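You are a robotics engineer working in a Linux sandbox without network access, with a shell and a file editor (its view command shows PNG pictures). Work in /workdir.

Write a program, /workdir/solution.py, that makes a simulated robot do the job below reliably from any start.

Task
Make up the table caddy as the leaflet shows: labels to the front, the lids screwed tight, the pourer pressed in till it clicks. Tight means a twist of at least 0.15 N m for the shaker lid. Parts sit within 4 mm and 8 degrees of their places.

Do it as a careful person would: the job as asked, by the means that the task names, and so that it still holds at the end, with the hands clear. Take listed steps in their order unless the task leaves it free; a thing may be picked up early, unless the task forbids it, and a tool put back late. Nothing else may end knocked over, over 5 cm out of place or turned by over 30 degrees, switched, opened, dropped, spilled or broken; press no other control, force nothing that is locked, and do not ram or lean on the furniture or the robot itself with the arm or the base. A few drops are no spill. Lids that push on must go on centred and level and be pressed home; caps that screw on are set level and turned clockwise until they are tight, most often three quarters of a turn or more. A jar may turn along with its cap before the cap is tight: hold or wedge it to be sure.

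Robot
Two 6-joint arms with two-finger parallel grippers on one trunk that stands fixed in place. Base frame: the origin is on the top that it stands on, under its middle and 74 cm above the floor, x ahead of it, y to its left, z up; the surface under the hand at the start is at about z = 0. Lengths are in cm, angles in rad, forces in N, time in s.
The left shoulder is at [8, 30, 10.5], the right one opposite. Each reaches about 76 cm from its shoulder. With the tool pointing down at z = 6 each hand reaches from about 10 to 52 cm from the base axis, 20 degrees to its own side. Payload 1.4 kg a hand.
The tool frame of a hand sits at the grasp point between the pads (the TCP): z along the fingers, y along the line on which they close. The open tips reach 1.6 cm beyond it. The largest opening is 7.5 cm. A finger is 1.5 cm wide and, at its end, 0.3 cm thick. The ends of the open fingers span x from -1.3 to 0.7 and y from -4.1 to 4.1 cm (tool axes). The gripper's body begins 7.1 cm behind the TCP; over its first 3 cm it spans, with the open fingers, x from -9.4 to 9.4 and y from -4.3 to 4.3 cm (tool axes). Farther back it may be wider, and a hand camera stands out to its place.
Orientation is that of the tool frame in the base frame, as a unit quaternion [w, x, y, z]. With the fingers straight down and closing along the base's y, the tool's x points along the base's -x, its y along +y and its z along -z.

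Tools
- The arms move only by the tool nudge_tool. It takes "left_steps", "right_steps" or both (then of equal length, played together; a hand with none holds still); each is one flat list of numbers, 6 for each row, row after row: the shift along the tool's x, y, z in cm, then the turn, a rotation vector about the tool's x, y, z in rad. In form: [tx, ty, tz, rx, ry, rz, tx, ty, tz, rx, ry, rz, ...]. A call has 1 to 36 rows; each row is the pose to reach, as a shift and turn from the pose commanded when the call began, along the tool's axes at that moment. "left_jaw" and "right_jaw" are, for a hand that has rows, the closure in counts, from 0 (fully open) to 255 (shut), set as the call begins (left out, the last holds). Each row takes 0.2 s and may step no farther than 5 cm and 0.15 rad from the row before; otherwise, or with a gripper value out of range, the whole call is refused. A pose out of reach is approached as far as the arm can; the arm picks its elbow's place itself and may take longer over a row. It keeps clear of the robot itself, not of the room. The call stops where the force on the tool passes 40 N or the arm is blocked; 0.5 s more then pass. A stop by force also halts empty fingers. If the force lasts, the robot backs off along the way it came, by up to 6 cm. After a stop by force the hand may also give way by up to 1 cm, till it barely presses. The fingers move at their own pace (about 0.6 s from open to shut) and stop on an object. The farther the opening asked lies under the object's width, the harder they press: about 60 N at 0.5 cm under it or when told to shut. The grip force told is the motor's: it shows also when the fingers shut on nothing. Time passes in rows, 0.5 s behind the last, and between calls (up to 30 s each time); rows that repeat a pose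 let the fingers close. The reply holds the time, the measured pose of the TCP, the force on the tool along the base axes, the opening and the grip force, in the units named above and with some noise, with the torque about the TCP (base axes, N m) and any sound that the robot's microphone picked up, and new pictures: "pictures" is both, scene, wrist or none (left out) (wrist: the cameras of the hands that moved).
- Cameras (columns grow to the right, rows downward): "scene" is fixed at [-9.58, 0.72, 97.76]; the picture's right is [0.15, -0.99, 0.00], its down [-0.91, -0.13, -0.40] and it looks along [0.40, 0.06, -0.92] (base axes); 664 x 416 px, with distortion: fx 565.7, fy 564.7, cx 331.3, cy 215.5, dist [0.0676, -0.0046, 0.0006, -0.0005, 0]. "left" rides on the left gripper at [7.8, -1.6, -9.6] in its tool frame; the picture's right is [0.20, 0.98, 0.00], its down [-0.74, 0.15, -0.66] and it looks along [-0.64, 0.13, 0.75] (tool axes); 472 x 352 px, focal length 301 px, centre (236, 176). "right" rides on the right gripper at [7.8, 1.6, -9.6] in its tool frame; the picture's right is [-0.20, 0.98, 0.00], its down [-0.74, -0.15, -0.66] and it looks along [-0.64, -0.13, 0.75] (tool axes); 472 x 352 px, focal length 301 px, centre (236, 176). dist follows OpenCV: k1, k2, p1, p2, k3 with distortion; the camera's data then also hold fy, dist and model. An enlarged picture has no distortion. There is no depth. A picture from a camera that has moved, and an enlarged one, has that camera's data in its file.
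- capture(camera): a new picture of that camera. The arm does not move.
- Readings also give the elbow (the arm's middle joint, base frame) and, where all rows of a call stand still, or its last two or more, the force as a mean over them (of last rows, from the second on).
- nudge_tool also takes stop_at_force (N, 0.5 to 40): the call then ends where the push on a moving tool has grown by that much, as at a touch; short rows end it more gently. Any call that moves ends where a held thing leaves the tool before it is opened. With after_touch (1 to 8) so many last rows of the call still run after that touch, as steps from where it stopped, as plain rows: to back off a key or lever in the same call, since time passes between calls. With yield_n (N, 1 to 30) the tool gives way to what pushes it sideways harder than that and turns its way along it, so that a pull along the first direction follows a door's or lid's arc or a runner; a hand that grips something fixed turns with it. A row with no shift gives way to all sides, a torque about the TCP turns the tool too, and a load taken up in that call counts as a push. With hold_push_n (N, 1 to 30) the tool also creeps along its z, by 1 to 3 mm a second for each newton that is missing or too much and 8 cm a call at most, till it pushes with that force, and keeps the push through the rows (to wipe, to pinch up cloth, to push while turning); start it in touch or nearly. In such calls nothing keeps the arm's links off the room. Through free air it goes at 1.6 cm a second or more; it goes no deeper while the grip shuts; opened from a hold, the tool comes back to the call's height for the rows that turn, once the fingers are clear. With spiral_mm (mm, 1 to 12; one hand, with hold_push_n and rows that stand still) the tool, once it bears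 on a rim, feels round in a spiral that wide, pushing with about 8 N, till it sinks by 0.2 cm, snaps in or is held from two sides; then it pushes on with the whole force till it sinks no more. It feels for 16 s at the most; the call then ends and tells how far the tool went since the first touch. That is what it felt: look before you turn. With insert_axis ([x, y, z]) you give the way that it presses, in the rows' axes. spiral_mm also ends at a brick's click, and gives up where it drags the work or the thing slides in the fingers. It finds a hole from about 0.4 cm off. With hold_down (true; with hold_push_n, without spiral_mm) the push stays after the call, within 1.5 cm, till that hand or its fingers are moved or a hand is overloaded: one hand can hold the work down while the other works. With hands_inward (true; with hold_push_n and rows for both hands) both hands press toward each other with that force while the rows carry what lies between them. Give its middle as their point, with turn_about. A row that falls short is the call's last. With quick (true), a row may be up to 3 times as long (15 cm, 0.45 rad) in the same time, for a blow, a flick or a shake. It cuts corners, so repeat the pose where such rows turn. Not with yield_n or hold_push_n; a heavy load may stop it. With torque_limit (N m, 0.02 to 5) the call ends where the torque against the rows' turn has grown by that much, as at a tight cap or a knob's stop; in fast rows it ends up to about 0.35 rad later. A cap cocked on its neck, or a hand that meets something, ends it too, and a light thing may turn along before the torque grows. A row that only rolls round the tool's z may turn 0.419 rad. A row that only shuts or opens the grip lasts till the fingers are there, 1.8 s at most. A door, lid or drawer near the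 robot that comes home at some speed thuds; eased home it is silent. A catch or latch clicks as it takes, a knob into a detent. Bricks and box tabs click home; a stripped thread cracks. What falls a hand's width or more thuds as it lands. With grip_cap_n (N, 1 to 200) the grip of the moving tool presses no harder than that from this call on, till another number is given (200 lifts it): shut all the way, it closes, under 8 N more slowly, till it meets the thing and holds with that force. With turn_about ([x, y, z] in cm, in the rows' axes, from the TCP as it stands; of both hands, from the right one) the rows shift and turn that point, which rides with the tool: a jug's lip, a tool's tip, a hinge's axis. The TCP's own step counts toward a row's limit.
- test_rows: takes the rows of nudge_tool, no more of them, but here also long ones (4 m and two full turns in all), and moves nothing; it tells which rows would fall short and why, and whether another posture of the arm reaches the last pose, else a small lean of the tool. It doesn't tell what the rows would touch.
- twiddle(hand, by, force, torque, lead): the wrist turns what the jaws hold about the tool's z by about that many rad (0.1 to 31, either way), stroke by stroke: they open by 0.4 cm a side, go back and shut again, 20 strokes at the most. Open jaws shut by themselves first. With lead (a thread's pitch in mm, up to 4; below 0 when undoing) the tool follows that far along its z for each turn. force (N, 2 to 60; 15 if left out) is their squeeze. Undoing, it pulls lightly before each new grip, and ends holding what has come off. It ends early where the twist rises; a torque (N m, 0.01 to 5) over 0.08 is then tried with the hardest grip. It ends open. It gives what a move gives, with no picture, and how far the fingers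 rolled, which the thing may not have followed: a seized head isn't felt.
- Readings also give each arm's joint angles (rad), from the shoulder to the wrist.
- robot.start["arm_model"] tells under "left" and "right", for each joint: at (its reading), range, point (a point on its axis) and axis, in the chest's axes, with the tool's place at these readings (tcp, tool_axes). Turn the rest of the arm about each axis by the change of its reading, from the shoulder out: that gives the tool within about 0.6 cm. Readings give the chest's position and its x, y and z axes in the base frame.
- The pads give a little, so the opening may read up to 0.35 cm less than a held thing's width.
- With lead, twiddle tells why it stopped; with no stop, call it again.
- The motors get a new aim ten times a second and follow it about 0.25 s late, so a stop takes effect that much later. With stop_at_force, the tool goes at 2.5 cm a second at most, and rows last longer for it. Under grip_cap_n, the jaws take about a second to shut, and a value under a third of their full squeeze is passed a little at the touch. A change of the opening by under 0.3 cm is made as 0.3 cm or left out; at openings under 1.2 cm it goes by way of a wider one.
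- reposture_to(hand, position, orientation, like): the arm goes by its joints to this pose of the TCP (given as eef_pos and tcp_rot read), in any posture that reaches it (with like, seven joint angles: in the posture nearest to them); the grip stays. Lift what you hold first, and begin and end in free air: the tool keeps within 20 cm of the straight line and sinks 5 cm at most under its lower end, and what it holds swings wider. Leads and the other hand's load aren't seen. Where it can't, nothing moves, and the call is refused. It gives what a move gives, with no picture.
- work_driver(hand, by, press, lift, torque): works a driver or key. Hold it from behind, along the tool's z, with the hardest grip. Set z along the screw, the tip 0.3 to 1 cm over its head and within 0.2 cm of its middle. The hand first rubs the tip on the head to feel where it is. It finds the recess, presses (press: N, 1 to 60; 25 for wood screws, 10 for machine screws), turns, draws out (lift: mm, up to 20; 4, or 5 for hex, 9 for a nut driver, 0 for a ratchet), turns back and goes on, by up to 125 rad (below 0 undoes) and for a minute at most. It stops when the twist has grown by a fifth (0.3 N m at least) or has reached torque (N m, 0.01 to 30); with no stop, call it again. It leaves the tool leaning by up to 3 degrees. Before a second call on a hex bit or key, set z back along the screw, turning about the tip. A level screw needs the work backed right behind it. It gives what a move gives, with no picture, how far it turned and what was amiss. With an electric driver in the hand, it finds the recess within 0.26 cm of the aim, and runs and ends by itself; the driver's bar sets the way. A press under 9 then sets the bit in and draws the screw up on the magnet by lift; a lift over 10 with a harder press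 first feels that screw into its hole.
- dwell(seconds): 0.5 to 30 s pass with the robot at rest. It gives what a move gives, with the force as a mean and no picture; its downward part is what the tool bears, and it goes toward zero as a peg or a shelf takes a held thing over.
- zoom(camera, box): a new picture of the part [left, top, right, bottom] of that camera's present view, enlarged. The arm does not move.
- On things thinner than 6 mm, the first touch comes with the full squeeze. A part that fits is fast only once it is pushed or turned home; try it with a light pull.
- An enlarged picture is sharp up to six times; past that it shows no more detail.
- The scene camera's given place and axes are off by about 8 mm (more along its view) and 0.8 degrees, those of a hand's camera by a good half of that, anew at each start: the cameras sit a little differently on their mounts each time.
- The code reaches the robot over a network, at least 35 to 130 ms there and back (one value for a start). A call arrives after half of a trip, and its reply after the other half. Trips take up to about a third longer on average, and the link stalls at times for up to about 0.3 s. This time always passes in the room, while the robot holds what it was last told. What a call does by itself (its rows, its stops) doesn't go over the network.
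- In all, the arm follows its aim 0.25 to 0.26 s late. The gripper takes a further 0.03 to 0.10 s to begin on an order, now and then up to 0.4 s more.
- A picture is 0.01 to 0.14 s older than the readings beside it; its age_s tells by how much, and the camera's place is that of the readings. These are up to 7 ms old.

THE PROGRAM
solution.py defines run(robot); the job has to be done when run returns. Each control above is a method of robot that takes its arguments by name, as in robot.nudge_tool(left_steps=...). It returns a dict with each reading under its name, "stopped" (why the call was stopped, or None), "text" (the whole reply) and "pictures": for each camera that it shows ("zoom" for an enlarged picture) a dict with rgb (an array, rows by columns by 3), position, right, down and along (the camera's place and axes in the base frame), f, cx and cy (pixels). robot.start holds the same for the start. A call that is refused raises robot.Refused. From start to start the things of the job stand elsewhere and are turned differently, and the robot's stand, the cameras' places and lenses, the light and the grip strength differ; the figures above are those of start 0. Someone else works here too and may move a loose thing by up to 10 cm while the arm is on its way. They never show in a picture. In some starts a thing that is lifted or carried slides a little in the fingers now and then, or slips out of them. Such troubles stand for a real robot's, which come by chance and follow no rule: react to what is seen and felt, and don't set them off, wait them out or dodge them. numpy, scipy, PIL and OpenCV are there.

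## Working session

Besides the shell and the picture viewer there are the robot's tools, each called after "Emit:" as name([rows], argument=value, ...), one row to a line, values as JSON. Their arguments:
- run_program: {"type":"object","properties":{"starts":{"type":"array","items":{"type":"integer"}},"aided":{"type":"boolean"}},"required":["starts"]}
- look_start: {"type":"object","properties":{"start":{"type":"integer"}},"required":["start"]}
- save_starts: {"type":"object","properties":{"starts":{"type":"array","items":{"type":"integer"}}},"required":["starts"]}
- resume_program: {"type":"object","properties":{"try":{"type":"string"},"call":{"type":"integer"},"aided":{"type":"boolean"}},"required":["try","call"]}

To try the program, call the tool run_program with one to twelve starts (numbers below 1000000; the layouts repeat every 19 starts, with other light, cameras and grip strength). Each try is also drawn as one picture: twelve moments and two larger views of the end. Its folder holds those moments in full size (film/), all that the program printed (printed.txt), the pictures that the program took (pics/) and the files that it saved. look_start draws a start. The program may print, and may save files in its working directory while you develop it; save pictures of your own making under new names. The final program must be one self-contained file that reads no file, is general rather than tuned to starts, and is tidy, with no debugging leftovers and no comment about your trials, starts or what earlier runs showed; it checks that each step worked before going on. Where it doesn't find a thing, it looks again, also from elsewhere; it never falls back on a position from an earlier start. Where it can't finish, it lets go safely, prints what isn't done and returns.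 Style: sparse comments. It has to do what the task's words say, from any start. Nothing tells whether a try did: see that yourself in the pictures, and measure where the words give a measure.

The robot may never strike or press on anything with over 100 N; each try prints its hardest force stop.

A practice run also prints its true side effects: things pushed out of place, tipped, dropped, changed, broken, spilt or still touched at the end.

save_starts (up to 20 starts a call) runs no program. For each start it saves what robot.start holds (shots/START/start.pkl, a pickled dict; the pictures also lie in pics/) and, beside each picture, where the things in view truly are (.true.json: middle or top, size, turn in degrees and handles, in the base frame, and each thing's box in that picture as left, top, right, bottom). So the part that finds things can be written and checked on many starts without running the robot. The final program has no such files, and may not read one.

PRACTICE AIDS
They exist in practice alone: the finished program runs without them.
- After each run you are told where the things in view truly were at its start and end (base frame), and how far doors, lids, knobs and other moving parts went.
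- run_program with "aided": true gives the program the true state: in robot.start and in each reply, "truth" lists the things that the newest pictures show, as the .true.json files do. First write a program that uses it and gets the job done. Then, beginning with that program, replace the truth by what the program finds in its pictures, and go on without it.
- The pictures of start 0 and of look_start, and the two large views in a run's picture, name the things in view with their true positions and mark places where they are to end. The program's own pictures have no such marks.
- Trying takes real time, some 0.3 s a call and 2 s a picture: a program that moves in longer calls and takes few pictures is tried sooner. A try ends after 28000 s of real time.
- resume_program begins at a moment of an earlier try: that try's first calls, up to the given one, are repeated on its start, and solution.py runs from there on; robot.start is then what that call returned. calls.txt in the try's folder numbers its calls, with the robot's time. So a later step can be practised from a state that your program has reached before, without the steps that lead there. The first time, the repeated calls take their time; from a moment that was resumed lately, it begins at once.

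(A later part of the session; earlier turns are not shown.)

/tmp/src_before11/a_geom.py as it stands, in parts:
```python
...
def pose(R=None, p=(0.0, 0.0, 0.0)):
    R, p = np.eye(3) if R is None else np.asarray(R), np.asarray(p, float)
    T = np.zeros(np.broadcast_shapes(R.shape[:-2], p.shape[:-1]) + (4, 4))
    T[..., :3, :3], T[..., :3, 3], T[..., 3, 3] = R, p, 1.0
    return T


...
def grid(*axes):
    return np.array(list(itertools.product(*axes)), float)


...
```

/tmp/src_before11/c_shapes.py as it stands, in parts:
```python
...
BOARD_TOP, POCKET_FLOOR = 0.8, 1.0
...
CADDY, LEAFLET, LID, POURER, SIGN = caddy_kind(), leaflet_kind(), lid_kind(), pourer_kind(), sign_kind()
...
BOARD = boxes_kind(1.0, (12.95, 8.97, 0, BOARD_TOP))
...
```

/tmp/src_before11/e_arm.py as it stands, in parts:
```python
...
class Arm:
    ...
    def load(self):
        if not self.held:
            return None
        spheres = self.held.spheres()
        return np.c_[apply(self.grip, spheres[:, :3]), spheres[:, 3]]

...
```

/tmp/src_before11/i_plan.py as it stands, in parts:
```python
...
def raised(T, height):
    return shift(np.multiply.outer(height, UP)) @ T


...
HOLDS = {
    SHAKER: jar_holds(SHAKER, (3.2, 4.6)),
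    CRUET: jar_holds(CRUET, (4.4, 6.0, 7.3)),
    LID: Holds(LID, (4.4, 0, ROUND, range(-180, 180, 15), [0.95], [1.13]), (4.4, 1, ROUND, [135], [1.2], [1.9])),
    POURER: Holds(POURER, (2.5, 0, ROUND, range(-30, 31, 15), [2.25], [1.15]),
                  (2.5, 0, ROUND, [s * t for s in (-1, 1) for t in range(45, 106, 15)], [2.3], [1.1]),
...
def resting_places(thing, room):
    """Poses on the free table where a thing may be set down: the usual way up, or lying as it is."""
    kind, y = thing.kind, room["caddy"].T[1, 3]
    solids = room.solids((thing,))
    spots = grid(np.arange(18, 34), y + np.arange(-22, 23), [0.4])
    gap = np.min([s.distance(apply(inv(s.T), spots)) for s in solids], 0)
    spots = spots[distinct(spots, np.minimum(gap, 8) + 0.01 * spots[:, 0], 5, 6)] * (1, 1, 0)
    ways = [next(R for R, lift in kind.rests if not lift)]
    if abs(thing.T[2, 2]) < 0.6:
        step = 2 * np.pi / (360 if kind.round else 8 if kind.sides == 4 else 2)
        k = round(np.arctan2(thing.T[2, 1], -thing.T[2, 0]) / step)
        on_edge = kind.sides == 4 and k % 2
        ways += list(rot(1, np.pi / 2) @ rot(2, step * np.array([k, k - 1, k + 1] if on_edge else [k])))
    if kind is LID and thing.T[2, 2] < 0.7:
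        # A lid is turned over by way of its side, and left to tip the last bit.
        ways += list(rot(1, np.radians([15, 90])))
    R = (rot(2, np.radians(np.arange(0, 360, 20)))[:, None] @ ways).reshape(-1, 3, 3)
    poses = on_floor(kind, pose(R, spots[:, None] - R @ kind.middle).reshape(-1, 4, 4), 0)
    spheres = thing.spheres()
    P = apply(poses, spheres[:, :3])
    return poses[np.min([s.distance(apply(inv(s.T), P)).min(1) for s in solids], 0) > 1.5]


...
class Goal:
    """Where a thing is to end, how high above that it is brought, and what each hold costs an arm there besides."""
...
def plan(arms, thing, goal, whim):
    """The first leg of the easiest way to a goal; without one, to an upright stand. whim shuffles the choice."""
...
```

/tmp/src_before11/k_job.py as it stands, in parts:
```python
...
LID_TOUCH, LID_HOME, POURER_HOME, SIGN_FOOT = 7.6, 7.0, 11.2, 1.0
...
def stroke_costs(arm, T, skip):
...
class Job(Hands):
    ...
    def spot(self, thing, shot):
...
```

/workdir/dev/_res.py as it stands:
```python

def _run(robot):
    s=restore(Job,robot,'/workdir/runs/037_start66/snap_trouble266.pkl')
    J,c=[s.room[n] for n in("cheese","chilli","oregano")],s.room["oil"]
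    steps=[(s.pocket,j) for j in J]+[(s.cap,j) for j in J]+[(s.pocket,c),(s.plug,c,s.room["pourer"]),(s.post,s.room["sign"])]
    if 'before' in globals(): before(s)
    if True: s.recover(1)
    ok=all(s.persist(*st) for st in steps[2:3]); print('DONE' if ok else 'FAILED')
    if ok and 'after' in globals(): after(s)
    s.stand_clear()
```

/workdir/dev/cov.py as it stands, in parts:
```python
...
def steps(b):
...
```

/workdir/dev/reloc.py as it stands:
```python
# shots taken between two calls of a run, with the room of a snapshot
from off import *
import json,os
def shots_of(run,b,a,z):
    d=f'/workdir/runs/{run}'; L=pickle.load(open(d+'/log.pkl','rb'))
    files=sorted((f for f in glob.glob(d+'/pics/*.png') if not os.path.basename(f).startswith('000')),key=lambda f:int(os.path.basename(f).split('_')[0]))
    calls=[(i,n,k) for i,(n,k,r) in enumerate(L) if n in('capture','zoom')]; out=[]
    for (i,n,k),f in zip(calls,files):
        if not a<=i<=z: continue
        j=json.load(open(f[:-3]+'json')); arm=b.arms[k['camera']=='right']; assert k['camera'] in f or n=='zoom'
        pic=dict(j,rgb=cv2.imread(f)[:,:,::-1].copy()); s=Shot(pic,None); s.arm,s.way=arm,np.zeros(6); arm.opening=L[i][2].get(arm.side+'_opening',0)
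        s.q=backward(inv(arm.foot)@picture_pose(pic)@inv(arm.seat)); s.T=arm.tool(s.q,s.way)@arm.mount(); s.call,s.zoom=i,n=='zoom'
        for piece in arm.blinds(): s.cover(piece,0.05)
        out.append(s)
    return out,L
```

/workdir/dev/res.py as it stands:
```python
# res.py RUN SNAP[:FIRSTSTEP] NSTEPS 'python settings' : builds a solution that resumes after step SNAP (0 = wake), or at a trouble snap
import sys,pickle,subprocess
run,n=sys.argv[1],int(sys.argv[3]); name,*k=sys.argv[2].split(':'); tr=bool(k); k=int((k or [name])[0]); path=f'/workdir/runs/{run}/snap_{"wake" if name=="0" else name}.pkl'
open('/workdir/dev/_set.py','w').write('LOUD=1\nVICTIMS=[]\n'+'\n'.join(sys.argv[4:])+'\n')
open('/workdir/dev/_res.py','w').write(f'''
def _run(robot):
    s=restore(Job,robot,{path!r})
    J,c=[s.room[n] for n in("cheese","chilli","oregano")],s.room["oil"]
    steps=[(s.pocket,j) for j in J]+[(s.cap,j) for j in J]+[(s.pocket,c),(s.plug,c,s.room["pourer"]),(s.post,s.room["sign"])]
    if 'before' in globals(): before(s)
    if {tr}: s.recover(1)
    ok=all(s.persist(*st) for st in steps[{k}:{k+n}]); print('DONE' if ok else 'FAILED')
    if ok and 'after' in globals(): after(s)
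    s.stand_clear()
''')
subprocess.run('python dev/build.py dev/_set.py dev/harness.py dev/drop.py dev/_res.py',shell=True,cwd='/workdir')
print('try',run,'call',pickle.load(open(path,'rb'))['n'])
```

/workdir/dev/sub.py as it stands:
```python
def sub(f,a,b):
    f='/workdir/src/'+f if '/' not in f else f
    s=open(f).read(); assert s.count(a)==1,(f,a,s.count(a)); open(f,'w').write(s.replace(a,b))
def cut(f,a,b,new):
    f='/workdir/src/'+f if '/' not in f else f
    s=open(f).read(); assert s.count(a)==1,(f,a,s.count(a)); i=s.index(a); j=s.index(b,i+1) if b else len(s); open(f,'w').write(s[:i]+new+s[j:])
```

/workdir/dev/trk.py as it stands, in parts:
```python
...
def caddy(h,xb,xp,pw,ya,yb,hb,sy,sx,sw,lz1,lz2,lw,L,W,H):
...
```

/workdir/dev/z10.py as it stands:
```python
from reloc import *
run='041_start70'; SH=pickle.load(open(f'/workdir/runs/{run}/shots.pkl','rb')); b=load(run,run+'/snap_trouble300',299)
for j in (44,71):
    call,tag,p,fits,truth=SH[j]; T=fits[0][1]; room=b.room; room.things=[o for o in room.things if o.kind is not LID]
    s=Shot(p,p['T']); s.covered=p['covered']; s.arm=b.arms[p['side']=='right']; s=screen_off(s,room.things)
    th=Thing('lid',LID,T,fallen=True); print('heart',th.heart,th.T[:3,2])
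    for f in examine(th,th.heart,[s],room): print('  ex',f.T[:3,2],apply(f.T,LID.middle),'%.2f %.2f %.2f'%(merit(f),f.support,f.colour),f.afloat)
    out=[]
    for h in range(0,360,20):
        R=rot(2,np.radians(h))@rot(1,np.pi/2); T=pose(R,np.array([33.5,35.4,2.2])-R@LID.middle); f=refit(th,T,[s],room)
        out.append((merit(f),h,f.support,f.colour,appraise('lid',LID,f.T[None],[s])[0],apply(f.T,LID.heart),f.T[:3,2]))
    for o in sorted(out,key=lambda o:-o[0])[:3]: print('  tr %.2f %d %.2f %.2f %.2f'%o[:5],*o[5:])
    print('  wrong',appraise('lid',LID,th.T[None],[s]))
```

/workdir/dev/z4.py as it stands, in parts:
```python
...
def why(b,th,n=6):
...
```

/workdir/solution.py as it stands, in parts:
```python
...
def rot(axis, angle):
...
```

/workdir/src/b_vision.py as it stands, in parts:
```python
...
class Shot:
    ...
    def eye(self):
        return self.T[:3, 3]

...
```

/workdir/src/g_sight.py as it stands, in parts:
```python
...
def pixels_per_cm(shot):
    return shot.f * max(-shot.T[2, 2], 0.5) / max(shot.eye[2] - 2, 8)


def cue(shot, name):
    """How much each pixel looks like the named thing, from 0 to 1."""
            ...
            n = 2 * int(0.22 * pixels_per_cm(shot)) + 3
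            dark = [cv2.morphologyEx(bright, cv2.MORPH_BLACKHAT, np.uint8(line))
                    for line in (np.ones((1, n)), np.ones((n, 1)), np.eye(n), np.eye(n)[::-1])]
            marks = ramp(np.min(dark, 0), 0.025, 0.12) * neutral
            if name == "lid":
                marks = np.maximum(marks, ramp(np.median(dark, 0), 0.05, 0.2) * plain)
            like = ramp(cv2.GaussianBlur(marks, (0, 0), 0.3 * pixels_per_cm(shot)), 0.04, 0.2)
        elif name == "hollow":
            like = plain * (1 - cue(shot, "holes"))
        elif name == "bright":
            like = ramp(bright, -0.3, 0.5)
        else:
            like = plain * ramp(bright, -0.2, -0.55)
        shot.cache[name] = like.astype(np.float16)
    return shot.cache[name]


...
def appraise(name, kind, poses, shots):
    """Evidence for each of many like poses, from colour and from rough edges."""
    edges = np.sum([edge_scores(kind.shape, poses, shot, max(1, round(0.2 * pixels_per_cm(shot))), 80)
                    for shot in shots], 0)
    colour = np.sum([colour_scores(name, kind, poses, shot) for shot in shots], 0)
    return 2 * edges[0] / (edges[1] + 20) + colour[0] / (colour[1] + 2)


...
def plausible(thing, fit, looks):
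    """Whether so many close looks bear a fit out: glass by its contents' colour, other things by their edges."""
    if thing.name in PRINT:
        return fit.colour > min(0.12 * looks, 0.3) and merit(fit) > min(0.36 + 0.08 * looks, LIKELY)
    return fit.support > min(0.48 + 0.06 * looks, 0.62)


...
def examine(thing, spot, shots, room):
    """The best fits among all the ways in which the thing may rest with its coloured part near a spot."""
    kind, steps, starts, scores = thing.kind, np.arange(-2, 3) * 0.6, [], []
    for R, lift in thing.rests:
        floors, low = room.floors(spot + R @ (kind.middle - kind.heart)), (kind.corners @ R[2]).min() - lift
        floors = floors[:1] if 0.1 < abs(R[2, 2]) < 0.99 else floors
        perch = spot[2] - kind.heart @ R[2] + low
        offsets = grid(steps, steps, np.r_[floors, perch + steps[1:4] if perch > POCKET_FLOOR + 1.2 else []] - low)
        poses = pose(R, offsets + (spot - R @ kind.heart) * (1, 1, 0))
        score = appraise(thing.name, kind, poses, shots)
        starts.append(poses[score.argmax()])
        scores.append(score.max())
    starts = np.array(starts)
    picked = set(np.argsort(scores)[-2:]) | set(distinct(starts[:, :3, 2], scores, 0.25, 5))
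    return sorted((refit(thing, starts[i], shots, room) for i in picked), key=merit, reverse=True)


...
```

```bash
cd /workdir && python - <<'EOF'
import sys; sys.path.insert(0,'/workdir/dev')
from sub import *
sub('g_sight.py','''            like = plain * (1 - cue(shot, "holes"))
''','''            like = plain * (1 - cue(shot, "holes")) * (0.9 - 0.7 * cv2.blur(plain, (int(8 * pixels_per_cm(shot)),) * 2))
''')
sub('g_sight.py','''    return fit.support > min(0.48 + 0.06 * looks, 0.62)
''','''    return fit.support > min(0.44 + 0.08 * looks, 0.62) and (fit.colour > 0.08 or looks < 3)
''')
EOF
cd dev; export OMP_NUM_THREADS=1; python z10.py;  python s3.py lid 2>&1 | tail -30; python s4.py lid '041*' '037*' 2>&1 | tail -50
```

```text
heart [33.24 35.86  2.45] [-0.18  0.75  0.64]
  ex [-0.64  0.65  0.41] [32.81 34.68  2.29] 0.45 0.39 0.49 False
  ex [-0.42 -0.83  0.38] [33.6  35.99  2.4 ] 0.44 0.37 0.51 False
  ex [-0.14 -0.88  0.45] [33.35 36.04  2.35] 0.43 0.36 0.49 False
  ex [-0.51  0.42  0.75] [33.66 34.77  2.1 ] 0.40 0.34 0.47 False
  ex [-0.17  0.36  0.92] [33.33 34.89  1.59] 0.39 0.32 0.50 False
  tr 0.60 80 0.68 0.02 0.56 [33.46 36.38  2.16] [0.15 0.99 0.  ]
  tr 0.47 260 0.51 0.18 0.50 [33.35 34.54  2.14] [-0.15 -0.99  0.  ]
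  tr 0.43 120 0.44 0.24 0.40 [32.9  36.    2.16] [-0.39  0.92  0.  ]
  wrong [0.77]
heart [33.02 35.82  2.68] [-0.17  0.76  0.63]
  ex [-0.12 -0.87  0.47] [33.14 36.05  2.25] 0.44 0.39 0.45 False
  ex [-0.61  0.68  0.41] [33.56 34.64  2.34] 0.43 0.36 0.47 False
  ex [-0.45  0.79  0.41] [32.89 35.14  2.31] 0.42 0.39 0.36 False
  ex [-0.32  0.6   0.73] [33.29 34.65  2.17] 0.42 0.35 0.47 False
  ex [-0.45 -0.81  0.37] [33.36 35.96  2.41] 0.41 0.35 0.44 False
  tr 0.59 80 0.67 0.02 0.56 [33.45 36.36  2.17] [ 0.16  0.99 -0.01]
  tr 0.49 260 0.53 0.17 0.50 [33.32 34.54  2.15] [-0.15 -0.99  0.  ]
  tr 0.40 120 0.42 0.21 0.37 [32.9  35.98  2.15] [-0.39  0.92  0.  ]
  wrong [0.73]
030_start43 368 [36.3, -14.8, 3.2] t51 rank -1 7s F z3 t131 m0.55 s0.70 a52 c0.00 | F z2 t148 m0.48 s0.49 a285 c0.06 | F z2 t126 m0.47 s0.48 a189 c0.13
030_start43 528 [36.1, 5.9, 8.1] t58 rank -1 7s F z2 t153 m0.67 s0.78 a88 c0.00 | ~F z13 t113 m0.56 s0.78 a107 c0.01 | F z2 t150 m0.52 s0.56 a168 c0.02
030_start44 1372 [24.2, 16.0, 1.4] t161 rank 0 5s T0.2 t159 m0.75 s0.70 a296 c0.36 | T0.2 t159 m0.75 s0.69 a298 c0.36 | T0.2 t159 m0.75 s0.69 a294 c0.35
030_start44 1528 [24.2, 16.0, 1.4] t161 rank -1 1s F z0 t14 m0.80 s0.73 a225 c0.45
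030_start45 263 [35.9, 15.9, 1.7] t152 rank 0 1s T0.3 t151 m0.76 s0.68 a307 c0.44
030_start45 670 [35.9, 15.9, 1.7] t153 rank -1 6s F z3 t141 m0.49 s0.42 a180 c0.39 | F z5 t67 m0.48 s0.46 a95 c0.34 | ~F z15 t164 m0.42 s0.61 a28 c0.56
037_start63 475 [31.9, 15.9, 1.4] t162 rank 0 5s T0.2 t162 m0.74 s0.69 a187 c0.43 | T0.2 t161 m0.74 s0.69 a166 c0.42 | F z11 t65 m0.60 s0.53 a275 c0.39
037_start63 533 [32.0, 15.9, 1.4] t163 rank 0 6s T0.2 t160 m0.76 s0.71 a166 c0.43 | T0.2 t162 m0.73 s0.68 a146 c0.43 | T1.4 t115 m0.54 s0.47 a194 c0.44
037_start65 329 [28.2, 1.1, 0.9] t180 rank 0 10s T0.5 t180 m0.64 s0.54 a248 c0.54 | F z2 t91 m0.60 s0.60 a168 c0.19 | T1.4 t65 m0.59 s0.48 a267 c0.56
041_start67 456 [30.3, -13.5, 0.9] t180 rank 0 6s T0.1 t180 m0.73 s0.65 a210 c0.46 | T0.3 t180 m0.71 s0.62 a237 c0.49 | T0.4 t180 m0.66 s0.57 a229 c0.49
041_start68 379 [32.6, 18.7, 1.7] t180 rank 0 7s T0.4 t180 m0.71 s0.69 a217 c0.27 | T0.4 t180 m0.70 s0.68 a187 c0.27 | F z3 t136 m0.63 s0.63 a200 c0.16
041_start68 426 [27.9, 10.8, 0.9] t180 rank 0 2s T0.2 t180 m0.78 s0.69 a263 c0.50 | T1.3 t90 m0.62 s0.55 a146 c0.49
041_start68 531 [21.6, 1.4, 0.9] t0 rank 0 6s T0.2 t0 m0.81 s0.77 a168 c0.42 | T0.3 t172 m0.68 s0.64 a192 c0.34 | F z3 t119 m0.55 s0.51 a259 c0.28
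041_start69 555 [38.8, 20.7, 2.5] t91 rank 0 6s T0.4 t90 m0.91 s0.75 a190 c0.88 | T0.4 t90 m0.81 s0.76 a66 c0.78 | T1.0 t116 m0.68 s0.55 a190 c0.68
041_start70 300 [33.5, 35.4, 2.2] t90 rank 0 5s T0.2 t134 m0.56 s0.52 a187 c0.31 | T0.2 t40 m0.56 s0.57 a157 c0.15 | T0.1 t90 m0.49 s0.48 a153 c0.19
041_start70 633 [26.5, 15.9, 0.9] t180 rank 0 1s T0.2 t180 m0.79 s0.77 a206 c0.28
041_start70 679 [23.0, 19.8, 0.9] t180 rank 0 1s T0.0 t180 m0.88 s0.76 a352 c0.57
041_start72 548 [25.1, -1.5, 0.9] t0 rank 0 2s T0.2 t0 m1.00 s0.81 a340 c0.89
041_start72 590 [30.4, -5.6, 0.9] t180 rank 0 10s T0.1 t180 m0.72 s0.64 a143 c0.54 | T1.3 t115 m0.61 s0.53 a131 c0.53 | F z2 t44 m0.53 s0.72 a24 c0.37
041_start72 660 [27.1, -6.0, 0.9] t180 rank 0 12s T0.2 t180 m0.74 s0.63 a260 c0.58 | F z2 t48 m0.55 s0.64 a30 c0.51 | T1.5 t70 m0.54 s0.42 a267 c0.55
up 46 merit,support,colour pct [0.72 0.61 0.68] [0.78 0.7  0.77] [0.83 0.76 0.79]
other 30 merit,support,colour pct [0.59 0.64 0.01] [0.7  0.7  0.36] [0.74 0.72 0.43]
041_start69 #102 true None got 135 m0.56 s0.65 c0.00 a97 True
041_start69 #111 true None got 123 m0.48 s0.57 c0.00 a76 True
041_start69 #118 true None got 94 m0.59 s0.70 c0.00 a75 True
041_start69 #120 true None got 44 m0.58 s0.69 c0.00 a77 True
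041_start69 #140 true None got 80 m0.55 s0.67 c0.00 a72 True
041_start69 #152 true None got 88 m0.63 s0.72 c0.00 a107 True
041_start69 #162 true None got 90 m0.68 s0.57 c0.77 a87 True
041_start69 #163 true None got 42 m0.45 s0.56 c0.08 a50 True
041_start69 #176 true None got 136 m0.50 s0.62 c0.00 a59 True
041_start69 #185 true None got 138 m0.58 s0.66 c0.00 a103 True
041_start69 #198 true None got 141 m0.65 s0.72 c0.05 a107 True
041_start69 #201 true None got 137 m0.54 s0.62 c0.00 a108 True
041_start69 #208 true None got 80 m0.53 s0.63 c0.00 a77 True
041_start69 #209 true None got 90 m0.60 s0.72 c0.04 a65 True
041_start69 #213 true None got 124 m0.46 s0.55 c0.00 a76 True
041_start70 #44 true 90 got 50 m0.55 s0.52 c0.47 a76 True
041_start70 #70 true None got 104 m0.57 s0.75 c0.00 a46 True
041_start70 #71 true 90 got 51 m0.54 s0.52 c0.42 a82 False
041_start70 #86 true 90 got 52 m0.55 s0.53 c0.42 a79 True
037_start63 #152 true 180 got 156 m0.54 s0.54 c0.31 a87 True
037_start65 #59 true None got 127 m0.65 s0.74 c0.01 a98 True
037_start65 #74 true None got 133 m0.52 s0.68 c0.09 a42 True
037_start65 #81 true None got 44 m0.42 s0.53 c0.00 a59 True
037_start65 #91 true None got 127 m0.54 s0.61 c0.00 a107 True
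037_start65 #103 true None got 134 m0.65 s0.72 c0.06 a107 True
ghosts rejected 33
```

```bash
cd /workdir && python - <<'EOF'
import sys; sys.path.insert(0,'/workdir/dev')
from sub import *
sub('g_sight.py','return 2 * edges[0] / (edges[1] + 20) + colour[0] / (colour[1] + 2)','return 2 * edges[0] / (edges[1] + 20) + (0.3 if kind is LID else 1) * colour[0] / (colour[1] + 2)')
EOF
cd dev; export OMP_NUM_THREADS=1; python z10.py | grep -v " tr ";  python s3.py lid 2>&1 | tail -30; python s4.py lid '041*' '037*' 2>&1 | grep -v "true None"
```

```text
heart [33.24 35.86  2.45] [-0.18  0.75  0.64]
  ex [-0.14  0.73  0.67] [33.44 35.25  2.09] 0.49 0.45 0.42 False
  ex [0.13 0.99 0.  ] [32.99 35.48  2.16] 0.47 0.53 0.01 False
  ex [-0.64  0.65  0.41] [32.81 34.68  2.29] 0.45 0.39 0.49 False
  ex [-0.42 -0.83  0.38] [33.6  35.99  2.4 ] 0.44 0.37 0.51 False
  ex [-0.47  0.79  0.39] [33.09 35.15  2.34] 0.44 0.40 0.38 False
  wrong [0.51]
heart [33.02 35.82  2.68] [-0.17  0.76  0.63]
  ex [ 0.15  0.99 -0.  ] [33.33 35.51  2.16] 0.56 0.63 0.02 False
  ex [-0.12 -0.87  0.47] [33.14 36.05  2.25] 0.44 0.39 0.45 False
  ex [-0.61  0.68  0.41] [33.56 34.64  2.34] 0.43 0.36 0.47 False
  ex [-0.45  0.79  0.41] [32.89 35.14  2.31] 0.42 0.39 0.36 False
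  ex [-0.14  0.72  0.68] [33.66 35.28  2.08] 0.42 0.39 0.36 False
  wrong [0.49]
030_start43 368 [36.3, -14.8, 3.2] t51 rank -1 7s F z2 t148 m0.48 s0.49 a285 c0.06 | F z2 t126 m0.47 s0.48 a189 c0.13 | F z2 t149 m0.46 s0.47 a283 c0.05
030_start43 528 [36.1, 5.9, 8.1] t58 rank -1 7s F z2 t153 m0.67 s0.78 a88 c0.00 | ~F z13 t113 m0.56 s0.78 a107 c0.01 | F z2 t154 m0.41 s0.41 a280 c0.08
030_start44 1372 [24.2, 16.0, 1.4] t161 rank 0 5s T0.2 t159 m0.75 s0.70 a296 c0.36 | T0.2 t159 m0.75 s0.69 a298 c0.36 | T0.2 t159 m0.75 s0.69 a294 c0.35
030_start44 1528 [24.2, 16.0, 1.4] t161 rank -1 1s F z0 t14 m0.80 s0.73 a225 c0.45
030_start45 263 [35.9, 15.9, 1.7] t152 rank 0 1s T0.3 t151 m0.76 s0.68 a307 c0.44 | F z3 t67 m0.22 s0.26 a79 c0.01
030_start45 670 [35.9, 15.9, 1.7] t153 rank -1 6s F z3 t115 m0.49 s0.59 a76 c0.00 | F z3 t141 m0.49 s0.42 a180 c0.39 | ~F z11 t11 m0.48 s0.67 a107 c0.05
037_start63 475 [31.9, 15.9, 1.4] t162 rank 0 5s T0.2 t162 m0.74 s0.69 a187 c0.43 | T0.2 t161 m0.74 s0.70 a166 c0.41 | F z11 t65 m0.60 s0.53 a275 c0.39
037_start63 533 [32.0, 15.9, 1.4] t163 rank 0 7s T0.2 t160 m0.76 s0.71 a168 c0.42 | T0.2 t162 m0.73 s0.68 a146 c0.43 | T0.8 t80 m0.56 s0.47 a206 c0.47
037_start65 329 [28.2, 1.1, 0.9] t180 rank 0 10s T0.5 t180 m0.64 s0.54 a248 c0.54 | T0.5 t180 m0.64 s0.54 a248 c0.54 | T1.5 t64 m0.59 s0.49 a239 c0.55
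041_start67 456 [30.3, -13.5, 0.9] t180 rank 0 6s T0.1 t180 m0.73 s0.65 a210 c0.46 | T0.3 t180 m0.71 s0.62 a237 c0.49 | T0.4 t180 m0.66 s0.57 a229 c0.49
041_start68 379 [32.6, 18.7, 1.7] t180 rank 0 7s T0.4 t180 m0.71 s0.69 a217 c0.27 | T0.4 t180 m0.70 s0.68 a187 c0.27 | F z3 t136 m0.63 s0.63 a200 c0.16
041_start68 426 [27.9, 10.8, 0.9] t180 rank 0 2s T0.2 t180 m0.78 s0.69 a263 c0.50 | F z3 t134 m0.65 s0.72 a138 c0.00
041_start68 531 [21.6, 1.4, 0.9] t0 rank 0 6s T0.2 t0 m0.81 s0.77 a168 c0.42 | T0.2 t0 m0.80 s0.76 a167 c0.42 | F z7 t134 m0.67 s0.70 a163 c0.13
041_start69 555 [38.8, 20.7, 2.5] t91 rank 0 6s T0.4 t90 m0.91 s0.75 a190 c0.88 | T0.4 t90 m0.81 s0.76 a66 c0.78 | F z3 t90 m0.68 s0.60 a125 c0.60
041_start70 300 [33.5, 35.4, 2.2] t90 rank 0 5s T0.1 t90 m0.74 s0.78 a165 c0.10 | T0.5 t90 m0.60 s0.63 a178 c0.09 | T1.2 t90 m0.44 s0.44 a152 c0.15
041_start70 633 [26.5, 15.9, 0.9] t180 rank 0 1s T0.2 t180 m0.79 s0.77 a208 c0.30
041_start70 679 [23.0, 19.8, 0.9] t180 rank 0 1s T0.0 t180 m0.88 s0.76 a352 c0.57
041_start72 548 [25.1, -1.5, 0.9] t0 rank 0 1s T0.2 t0 m1.00 s0.81 a342 c0.88
041_start72 590 [30.4, -5.6, 0.9] t180 rank 0 10s T0.1 t180 m0.72 s0.64 a143 c0.54 | T1.3 t115 m0.61 s0.53 a131 c0.53 | F z3 t134 m0.50 s0.45 a212 c0.30
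041_start72 660 [27.1, -6.0, 0.9] t180 rank 1 12s F z2 t48 m0.58 s0.70 a29 c0.48 | T1.3 t90 m0.55 s0.43 a243 c0.57 | T1.3 t90 m0.53 s0.42 a244 c0.56
up 46 merit,support,colour pct [0.72 0.61 0.68] [0.78 0.7  0.77] [0.83 0.76 0.79]
other 32 merit,support,colour pct [0.59 0.64 0.01] [0.66 0.7  0.13] [0.73 0.72 0.42]
041_start70 #86 true 90 got 52 m0.55 s0.53 c0.42 a79 True
037_start63 #152 true 180 got 114 m0.53 s0.52 c0.34 a89 True
ghosts rejected 23
```

```bash
cd /workdir && python - <<'EOF'
import sys; sys.path.insert(0,'/workdir/dev')
from sub import *
sub('g_sight.py','kind, steps, starts, scores = thing.kind, np.arange(-2, 3) * 0.6, [], []','kind, steps, starts, scores = thing.kind, np.arange(-2 - thing.fallen, 3 + thing.fallen) * 0.6, [], []')
sub('g_sight.py','''        perch = spot[2] - kind.heart @ R[2] + low
        offsets = grid(steps, steps, np.r_[floors, perch + steps[1:4] if perch > POCKET_FLOOR + 1.2 else []] - low)
''','''        perches = spot[2] - kind.heart @ R[2] + low + np.array([-0.6, 0, 0.6])
        offsets = grid(steps, steps, np.r_[floors, perches if perches[1] > POCKET_FLOOR + 1.2 else []] - low)
''')
EOF
cd dev; export OMP_NUM_THREADS=1; python s3.py lid '0[34][71]*' 2>&1 | tail -30; python s4.py lid '041*' '037*' 2>&1 | grep -v "true None"; time python s2.py lid '03[124]*' | cut -c1-150
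```

```text
037_start63 475 [31.9, 15.9, 1.4] t162 rank 0 9s T0.2 t161 m0.75 s0.70 a186 c0.42 | T0.2 t161 m0.74 s0.70 a166 c0.41 | F z11 t71 m0.58 s0.53 a257 c0.31
037_start63 533 [32.0, 15.9, 1.4] t163 rank 0 4s T0.4 t163 m0.77 s0.69 a240 c0.48 | T0.2 t160 m0.77 s0.72 a169 c0.43 | T0.2 t162 m0.73 s0.68 a146 c0.43
037_start65 329 [28.2, 1.1, 0.9] t180 rank 0 15s T0.5 t180 m0.64 s0.54 a248 c0.54 | T0.5 t180 m0.64 s0.54 a248 c0.54 | T0.5 t180 m0.64 s0.53 a248 c0.54
041_start67 456 [30.3, -13.5, 0.9] t180 rank 0 9s T0.1 t180 m0.73 s0.66 a209 c0.46 | T0.3 t180 m0.71 s0.62 a237 c0.49 | T0.3 t180 m0.71 s0.62 a237 c0.49
041_start68 379 [32.6, 18.7, 1.7] t180 rank 0 10s T0.4 t180 m0.71 s0.69 a217 c0.27 | T0.4 t180 m0.70 s0.68 a187 c0.27 | F z3 t136 m0.63 s0.63 a200 c0.16
041_start68 426 [27.9, 10.8, 0.9] t180 rank 0 2s T0.2 t180 m0.78 s0.69 a262 c0.49 | F z3 t135 m0.67 s0.75 a118 c0.01
041_start68 531 [21.6, 1.4, 0.9] t0 rank 0 9s T0.2 t0 m0.81 s0.77 a168 c0.42 | T0.3 t172 m0.68 s0.64 a192 c0.34 | F z7 t134 m0.67 s0.70 a163 c0.13
041_start69 555 [38.8, 20.7, 2.5] t91 rank 0 9s T0.4 t90 m0.91 s0.75 a190 c0.88 | T0.4 t90 m0.86 s0.73 a124 c0.82 | T0.4 t90 m0.81 s0.76 a66 c0.78
041_start70 300 [33.5, 35.4, 2.2] t90 rank 0 7s T0.1 t90 m0.74 s0.78 a165 c0.10 | T0.1 t90 m0.74 s0.77 a165 c0.10 | T0.4 t136 m0.60 s0.57 a167 c0.31
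041_start70 633 [26.5, 15.9, 0.9] t180 rank 0 1s T0.2 t180 m0.79 s0.77 a206 c0.32
041_start70 679 [23.0, 19.8, 0.9] t180 rank 0 2s T0.0 t180 m0.88 s0.76 a352 c0.57
041_start72 548 [25.1, -1.5, 0.9] t0 rank 0 2s T0.2 t0 m1.00 s0.81 a342 c0.88
041_start72 590 [30.4, -5.6, 0.9] t180 rank 0 14s T0.1 t180 m0.72 s0.65 a143 c0.54 | T0.1 t180 m0.72 s0.65 a143 c0.54 | T1.4 t109 m0.57 s0.64 a43 c0.39
041_start72 660 [27.1, -6.0, 0.9] t180 rank 0 17s T0.2 t180 m0.74 s0.63 a259 c0.59 | F z1 t18 m0.59 s0.68 a42 c0.36 | F z2 t70 m0.53 s0.42 a265 c0.55
up 46 merit,support,colour pct [0.72 0.61 0.68] [0.78 0.7  0.77] [0.83 0.76 0.79]
other 32 merit,support,colour pct [0.59 0.64 0.01] [0.66 0.7  0.13] [0.73 0.72 0.42]
041_start70 #86 true 90 got 52 m0.55 s0.53 c0.42 a79 True
037_start63 #152 true 180 got 4 m0.51 s0.60 c0.01 a85 True
ghosts rejected 23
031_start44 lid rank 0 2s T0.2 m0.86 s0.67 a384 c0.86
031_start44 lid rank 0 1s T0.2 m0.89 s0.72 a333 c0.78
031_start44 lid rank 0 1s T0.2 m0.85 s0.73 a295 c0.65
031_start47 lid rank 0 2s T0.1 m0.86 s0.67 a439 c0.85
031_start47 lid rank 0 1s T0.1 m0.92 s0.77 a235 c0.77
031_start47 lid rank 0 1s T0.7 m0.82 s0.68 a341 c0.64
031_start48 lid rank 0 1s T0.7 m0.96 s0.77 a279 c0.94
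031_start48 lid rank 0 2s T0.1 m0.84 s0.70 a366 c0.67
031_start48 lid rank 0 1s T0.1 m0.91 s0.76 a217 c0.78
031_start49 lid rank 0 2s T0.3 m0.81 s0.68 a356 c0.62
031_start49 lid rank 0 1s T0.3 m0.83 s0.73 a326 c0.52
031_start49 lid rank 0 2s T0.2 m0.83 s0.71 a310 c0.60 | F m0.41 s0.41 a381 c0.06
031_start50 lid rank 0 2s T0.2 m0.91 s0.78 a125 c0.87 | T0.1 m0.91 s0.74 a174 c0.91 | T0.2 m0.90 s0.72 a342 c0.82
031_start50 lid rank 0 1s T0.1 m0.91 s0.74 a174 c0.91 | T0.2 m0.90 s0.72 a342 c0.82
031_start50 lid rank 0 1s T0.2 m0.90 s0.72 a342 c0.82
031_start51 lid rank 0 2s T0.1 m0.89 s0.74 a359 c0.74
031_start51 lid rank 0 1s T0.2 m0.89 s0.70 a292 c0.88
031_start51 lid rank 0 3s T0.3 m0.66 s0.59 a434 c0.33 | F m0.46 s0.47 a436 c0.00 | F m0.39 s0.39 a374 c0.05
032_start49 lid rank 0 2s T0.4 m0.84 s0.71 a363 c0.63
032_start49 lid rank 0 1s T0.3 m0.84 s0.71 a307 c0.63
032_start49 lid rank 0 1s T0.3 m0.83 s0.71 a298 c0.63
032_start52 lid rank 0 2s T0.3 m0.85 s0.67 a367 c0.84
032_start52 lid rank 0 1s T0.5 m0.97 s0.78 a319 c0.92
032_start52 lid rank 0 1s T0.3 m0.86 s0.69 a417 c0.78
032_start53 lid rank 0 2s T0.3 m0.89 s0.74 a380 c0.73
032_start53 lid rank 0 1s T0.3 m0.83 s0.71 a352 c0.62
032_start53 lid rank 0 1s T0.3 m0.88 s0.69 a380 c0.86
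032_start54 lid rank 0 2s T0.1 m0.84 s0.69 a354 c0.71
032_start54 lid rank 0 1s T0.2 m0.80 s0.70 a292 c0.56
032_start54 lid rank 0 2s T0.4 m0.85 s0.72 a318 c0.65 | F m0.39 s0.37 a422 c0.12
032_start55 lid rank 0 1s T0.1 m0.94 s0.75 a250 c0.91
032_start55 lid rank 0 1s T0.1 m0.97 s0.78 a223 c0.94
032_start55 lid rank 0 1s T0.2 m0.88 s0.72 a360 c0.73
032_start56 lid rank 0 1s T0.2 m0.97 s0.77 a305 c0.95
032_start56 lid rank 0 1s T0.2 m0.92 s0.74 a237 c0.90
032_start56 lid rank 0 1s T0.4 m0.86 s0.71 a328 c0.72
034_start57 lid rank 0 3s T0.0 m0.91 s0.76 a183 c0.85 | T0.4 m0.84 s0.68 a279 c0.77 | F m0.36 s0.35 a396 c0.09
034_start57 lid rank 0 2s T0.4 m0.84 s0.68 a279 c0.77 | F m0.36 s0.35 a396 c0.09
034_start57 lid rank 0 2s T0.2 m0.87 s0.74 a366 c0.65 | F m0.36 s0.35 a396 c0.09
034_start58 lid rank 0 2s T0.1 m0.94 s0.77 a293 c0.82
034_start58 lid rank 0 1s T0.1 m0.89 s0.74 a296 c0.74
034_start58 lid rank 0 1s T0.2 m0.92 s0.74 a327 c0.82
034_start59 lid rank 0 2s T0.6 m0.94 s0.74 a353 c0.92
034_start59 lid rank 0 2s T0.6 m0.88 s0.70 a323 c0.86
034_start59 lid rank 0 2s T0.3 m0.88 s0.79 a352 c0.53
034_start60 lid rank 0 2s T0.2 m0.99 s0.79 a344 c0.91
034_start60 lid rank 0 1s T0.2 m0.94 s0.79 a358 c0.71
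034_start60 lid rank 0 1s T0.4 m0.91 s0.77 a328 c0.71
034_start61 lid rank 0 2s T0.1 m0.94 s0.73 a353 c0.96
034_start61 lid rank 0 1s T0.2 m0.99 s0.81 a348 c0.87
034_start61 lid rank 0 2s T0.2 m0.89 s0.72 a300 c0.79 | F m0.32 s0.32 a331 c0.05
034_start62 lid rank 0 2s T0.3 m0.79 s0.61 a421 c0.79
034_start62 lid rank 0 1s T0.1 m0.80 s0.68 a366 c0.58
034_start62 lid rank 0 2s T0.3 m0.88 s0.74 a318 c0.72 | F m0.48 s0.47 a367 c0.12
real	0m55.061s
user	1m38.012s
sys	0m4.419s
```

```bash
cd /workdir && python - <<'EOF'
import sys; sys.path.insert(0,'/workdir/dev')
from sub import *
sub('g_sight.py','return fit.support > min(0.44 + 0.08 * looks, 0.62) and (fit.colour > 0.08 or looks < 3)','return fit.support > min(0.44 + 0.08 * looks, 0.62)')
sub('i_plan.py','ways += list(rot(1, np.radians([15, 90])))','ways += list(rot(1, np.radians([15, 90, 180])))')
EOF
cd dev; cat > z11.py <<'EOF'
from z4 import *
b=load('041_start67','041_start67/snap_trouble482',481)
lids=[t for t in b.room.things if t.kind is LID]
for l in lids: print(l.T[:3,3],l.T[2,2])
lid=min(lids,key=lambda l:l.T[2,2]); jar=b.room['oregano']; start=raised(jar.T,LID_TOUCH); print(b.caddy.T[:3,3],[t.T[:3,3] for t in b.room.things if t.kind is BOARD])
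goal=Goal(start,1.4,lambda arm:stroke_costs(arm,start,(jar,lid)))
H=HOLDS[LID]; lid.fallen=True; why(b,lid,4)
for _ in range(6):
    t=time.time(); leg=plan(b.arms,lid,goal,0); T=leg.start@H.G[leg.hold]; E=leg.end@H.G[leg.hold]
    print(leg.arm.side,H.tilt[leg.hold],'lean %.0f %.0f'%(57.3*np.arccos(-T[2,2]),57.3*np.arccos(-E[2,2])),leg.end[:3,3],leg.end[2,2],'%.1f'%leg.cost,'%.1fs'%(time.time()-t))
    if leg.final: break
    lid.T=leg.end if abs(leg.end[2,2]-.966)>.01 else pose(np.eye(3),leg.end[:3,3]*(1,1,0))
EOF
export OMP_NUM_THREADS=1; python z11.py; cat ../src/j_hands.py
```

```text
[36.33 14.74  7.87] 0.9998943810105226
[36.26  6.78  8.  ] 0.9998606517436991
[ 30.37 -13.46   1.8 ] -0.9999999999969333
[37.8   2.96  0.  ] [array([36.34, 30.88, -0.05]), array([ 33.71, -24.6 ,  -0.02])]
lid [ 30.37 -13.46   0.9 ] axis [-0.  0. -1.] x [-1.   -0.01  0.  ] low 0.00
   left 578 4.4 135.0 [ 0.62 -0.35 -0.71] [1.   0.99 1.  ] [0.05 1.91 1.9 ]
   left 579 4.4 135.0 [ 0.5  -0.5  -0.71] [1.07 1.06 1.07] [0.04 1.33 1.37]
   left 480 4.4 -180.0 [-0.  0. -1.] [0. 0. 0.] [-0.1   1.34  2.13]
   left 190 4.4 150.0 [-0.13 -0.48 -0.87] [0.79 0.73 0.65] [-0.13 -0.12  0.55]
   right 478 4.4 150.0 [ 0.13  0.48 -0.87] [0.64 0.67 0.74] [0.12 1.26 1.79]
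   right 503 4.4 165.0 [ 0.13  0.23 -0.97] [0.82 0.77 0.71] [0.07 1.87 2.2 ]
   right 578 4.4 135.0 [ 0.62 -0.35 -0.71] [0.58 0.49 0.58] [0.05 1.91 1.9 ]
   right 579 4.4 135.0 [ 0.5  -0.5  -0.71] [0.22 0.14 0.22] [0.04 1.33 1.37]
right 150.0 lean 30 30 [24.    1.96  1.8 ] -1.0 45.7 37.7s
left 135.0 lean 45 45 [24.16  7.85  2.16] 6.123233995736766e-17 30.6 36.4s
right 45.0 lean 45 30 [23.82 -7.89  0.56] 0.9659258262890683 14.2 42.5s
right -15.0 lean 15 15 [36.4  -0.79  8.6 ] 0.999999999999039 5.9 5.2s
from i_plan import *  # BUILD


# ---------------------------------------------------------------- handling things

class Hands(Bench):
    """Taking, carrying and setting down, each checked by sight."""

    def glance(self, arm):
        return screen_off(arm.look(), self.room.things)

    def grasp(self, thing, leg):
        arm, holds = self.use(leg.arm), HOLDS[thing.kind]
        G, width, standoff = holds.G[leg.hold], holds.width[leg.hold], holds.standoff[leg.hold]
        arm.jaws(min(width + SPARE + 3 * apart(thing.T, thing.alike(leg.start))[1], FULL_OPENING))
        Q = arm.solve(backed(leg.start @ G, standoff + np.array([1.5, 0.7, 0])))
        good = (arm.leeway(Q) > 0.03) & (arm.gaps(np.nan_to_num(Q)) > arm.margin)
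        arm.travel(Q[good.argmax() if good.any() else -1])
        shot = self.glance(arm)
        fit = coloured(thing, track(thing, thing.T, shot, on_table(thing, thing.T, 0.4, 0.2, 0.015, 0.05)), [shot])
        say("   pregrasp %.2f %.2f %.0f" % (merit(fit), fit.colour, fit.amount), fit.T[:3, 3] - thing.T[:3, 3], shot=shot, fits=[(thing, fit.T)])  # DEBUG
        if merit(fit) < 0.5 or norm(fit.T[:2, 3] - thing.T[:2, 3]) > 0.9:
            raise arm.balk(arm.tool(), f"the {thing.name} is no longer where it was")
        T = fit.T @ inv(thing.T) @ leg.start @ G
        arm.glide(backed(T, standoff))
        arm.settle(backed(T, standoff), 0.15, 2)
        if arm.glide(T, 0.8) or apart(arm.tool(), T)[0] > 1.2 or arm.settle(T, 0.08, 4) > 0.7:
            arm.glide(backed(T, standoff))
            raise arm.balk(T, f"the hand met something on its way to the {thing.name}")
        if holds.flush[leg.hold]:
            arm.settle(raised(T, -0.45), 0.08, 2)
        arm.jaws(0)
        say("   shut", arm=arm, T=T)  # DEBUG
        if not -0.45 < arm.opening - width < 0.45:
            self.release(arm, width, standoff)
            raise arm.balk(T, f"the jaws did not close well on the {thing.name}")
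        arm.held, arm.grip, arm.leg, arm.clasp = thing, inv(G), leg, arm.opening
        thing.T = leg.start = T @ arm.grip

    def push(self, thing, whim):
        """Shoves a thing out of a tight spot."""
        for arm in self.arms:
            arm.balked = []
        arm, first, last = plan_push(self.arms, thing, whim)
        say(" push", arm.side, first[:3, 3], first[:3, 2], last[:3, 3] - first[:3, 3])  # DEBUG
        self.use(arm).jaws(0)
        arm.travel(arm.solve(raised(first, 4)))
        if not (arm.glide(first, 0.7, stop_at_force=12) or arm.settle(first, 0.15, 3) > 0.7):
            arm.glide(last, 0.6, stop_at_force=15)
            way = unit(last[:3, 3] - first[:3, 3])
            thing.T = shift(way * max(way @ (arm.tool() - first)[:3, 3] - 1.2, 0)) @ thing.T
        arm.relax()
        arm.rise()
        thing.fallen = True

    def lift(self, arm):
        stopped = arm.glide(raised(arm.leg.start @ inv(arm.grip), LIFT + 0.3), 0.7)
        if stopped:
            raise Trouble(f"the {arm.held.name} could not be lifted: {stopped}")
        self.check_hold(arm)

    def check_hold(self, arm):
        """Measures how a thing sits in the fingers, in which it may have slid; gives the picture."""
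        thing = arm.held
        if arm.emptied():
            raise Trouble(f"the {thing.name} slipped out of the fingers")
        shot, fits = self.glance(arm), []
        tool = arm.tool(shot.q, shot.way)
        holds = HOLDS[thing.kind]
        # A jar that keeps the jaws wider than its faces is rolled between them.
        roll = 0.6 * max(arm.opening - holds.width[arm.leg.hold] + 0.02, 0) * (thing.name in PRINT)
        # A slight swing of the flat sign does not show from here.
        swing = 0.002 if thing.kind is SIGN else 0.05
        tries = [(tool @ grip, 0.2, swing) for grip in (arm.grip, inv(holds.G[arm.leg.hold]))]
        tries += [(raised(tool @ arm.grip, -drop), 0.6, 0.15) for drop in (0.7, 2, 3.5, 5)]
        for T, slide, swing in tries:
            prior = spread(thing, T, tool, slide, 0.06, slide, 0.012, swing, 0.012)
            prior = np.linalg.inv(np.linalg.inv(prior) + np.diag([0] * 5 + [roll ** 2]))
            fits.append(coloured(thing, track(thing, T, shot, prior), [shot]))
        fit = fits[np.argmax([merit(fit) for fit in fits] + np.array([0.07, 0.05, 0, 0, 0, 0]))]
        say("   hold %.2f %.2f %.0f" % (merit(fit), fit.colour, fit.amount), untwist(inv(tool) @ fit.T @ inv(arm.grip)) * (1, 1, 1, 57, 57, 57), shot=shot, fits=[(thing, fit.T)])  # DEBUG
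        if fit is not fits[0]: say(" slid %.2f %.2f" % (merit(fit), merit(fits[0])), untwist(inv(tool) @ fit.T @ inv(arm.grip)) * (1, 1, 1, 57, 57, 57), versus(Thing(thing.name, thing.kind, fit.T, thing.faced)))  # DEBUG
        if merit(fit) > 0.47:
            arm.grip, thing.T = inv(tool) @ fit.T, fit.T
        elif fits[0].amount > 35:
            raise Trouble(f"the {thing.name} cannot be made out in the fingers")
        if abs(arm.opening - arm.clasp) > 0.6:
            raise Trouble(f"the {thing.name} has slid from its hold")
        return screen_off(shot, self.room.things)

    def poise(self, arm, T, hover, locate):
        """Carries a thing to a height over its place T, which locate finds anew in each picture.

        Gives the tool's pose for that place.
        """
        arm.travel(arm.solve(raised(T @ inv(arm.grip), hover)))
        for _ in range(5):
            found = locate(self.check_hold(arm))
            tool = (arm.held.alike(found) if arm.held.kind.round else found) @ inv(arm.grip)
            far, turned = apart(arm.tool(), raised(tool, hover))
            say("   poise", arm=arm, T=raised(tool, hover))  # DEBUG
            if far < 0.3 and turned < 0.025:
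                return tool
            if arm.gaps(arm.line(arm.tool(), T @ inv(arm.grip))[-1:])[0] < -0.3 or arm.glide(raised(tool, hover)):
                break
            arm.settle(raised(tool, hover), 0.1, 3)
        raise arm.balk(tool, f"the {arm.held.name} could not be brought over its place")

    def lower(self, arm, tool):
        """Lets the held thing down till it bears on something; gives how high over the tool pose that is."""
        for height in np.arange(arm.tool()[2, 3] - tool[2, 3] - 0.4, -1.4, -0.4):
            arm.settle(raised(tool, height), 0, 1)
            say("   lower", arm=arm, T=raised(tool, height))  # DEBUG
            if arm.tool()[2, 3] - tool[2, 3] - height + 0.06 * (arm.force[2] + arm.held.kind.weight) > 0.58 or arm.emptied():
                break
        return arm.tool()[2, 3] - tool[2, 3]

    def feed(self, arm, aim, rim, pitch):
        """Feels the held thing down into an opening whose rim it meets so high over its place.

        aim() gives the tool's pose for that place; it is asked anew after every few misses.
        """
        for k in range(24):
            if k % 4 == 0:
                T = tool = aim()
                over = rim + 0.45
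            else:
                T = shift(pitch * np.sqrt(k) * np.array([np.cos(2.4 * k), np.sin(2.4 * k), 0])) @ tool
            arm.settle(raised(T, over), 0.05, 6)
            say("   over", arm=arm, T=raised(T, over))  # DEBUG
            reached = self.lower(arm, T)
            if arm.emptied():
                raise Trouble(f"the {arm.held.name} slipped out of the fingers")
            if reached < min(0.7, rim / 2):
                return
            over = max(reached, rim - 0.3) + 0.5
            arm.glide(raised(T, over))
        raise Trouble(f"the {arm.held.name} does not go in")

    def release(self, arm, width, standoff):
        arm.held = None
        arm.relax()
        arm.jaws(min(width + SPARE - 0.4, FULL_OPENING))
        arm.withdraw(standoff)

    def let_go(self, arm, T):
        """Leaves the held thing at T."""
        holds, thing = HOLDS[arm.held.kind], arm.held
        self.release(arm, holds.width[arm.leg.hold], holds.standoff[arm.leg.hold] + 0.5)
        thing.T, thing.fallen = T, thing.fallen and T[2, 2] < 0.9

    def set_down(self, arm, T):
        tool = self.poise(arm, T, 2.0, lambda shot: T)
        arm.glide(raised(tool, 0.6), 0.5)
        self.lower(arm, tool)
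        self.let_go(arm, T)

    def put_back(self, arm):
        """Sets the held thing down by feel, where it was taken from or on the free table."""
        with contextlib.suppress(Trouble):
            self.check_hold(arm)
        thing = arm.held
        places = np.r_[[arm.leg.start], resting_places(thing, self.room), [on_floor(thing.kind, thing.T, 0)]]
        tools = places @ inv(arm.grip)
        Q = arm.solve(np.array([tools, raised(tools, LIFT)]))
        good = (arm.leeway(Q).min(0) > 0) & (arm.gaps(np.nan_to_num(Q[0]), alone=True) > -0.15)
        far, turned = apart(arm.tool(), tools)
        cost = np.where(good, far + 10 * turned + 15 * (np.arange(len(far)) > 0), np.inf)
        best = np.r_[cost[:-1], 1e3].argmin()
        T, tool = places[best], tools[best]
        say(" put back", best, T[:3, 3], T[2, 2])  # DEBUG
        if norm(arm.tool()[:2, 3] - tool[:2, 3]) > 1 or turned[best] > 0.1:
            arm.rise(arm.aim[2, 3] + 4)
            arm.travel(Q[1, best])
        arm.settle(raised(tool, max(arm.tool()[2, 3] - tool[2, 3], 0.5)), 0.1, 3)
        rim = self.lower(arm, tool)
        if rim > 0.8 and T[2, 2] > 0.99 and thing.kind in (SIGN, POURER):
            self.feed(arm, lambda: tool, rim, 0.1)
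        self.let_go(arm, T)

    def spot_caddy(self, shot):
        fit = track(self.caddy, self.caddy.T, shot, spread(self.caddy, self.caddy.T, self.caddy.T, 0.3, 0.3, 0.15, 0.006, 0.006, 0.015))
        say("   caddy %.2f %.0f" % (fit.support, fit.amount), untwist(inv(self.caddy.T) @ fit.T) * (1, 1, 1, 57, 57, 57), shot=shot, fits=[(self.caddy, fit.T)])  # DEBUG
        if fit.amount < 30:
            return self.caddy.T
        if fit.support < 0.55:
            raise Trouble("the caddy is no longer where it was")
        return fit.T
```

```bash
cd /workdir; python dev/res.py 041_start69 trouble555:3 1 LOUD=1
```

```text
try 041_start69 call 554
```

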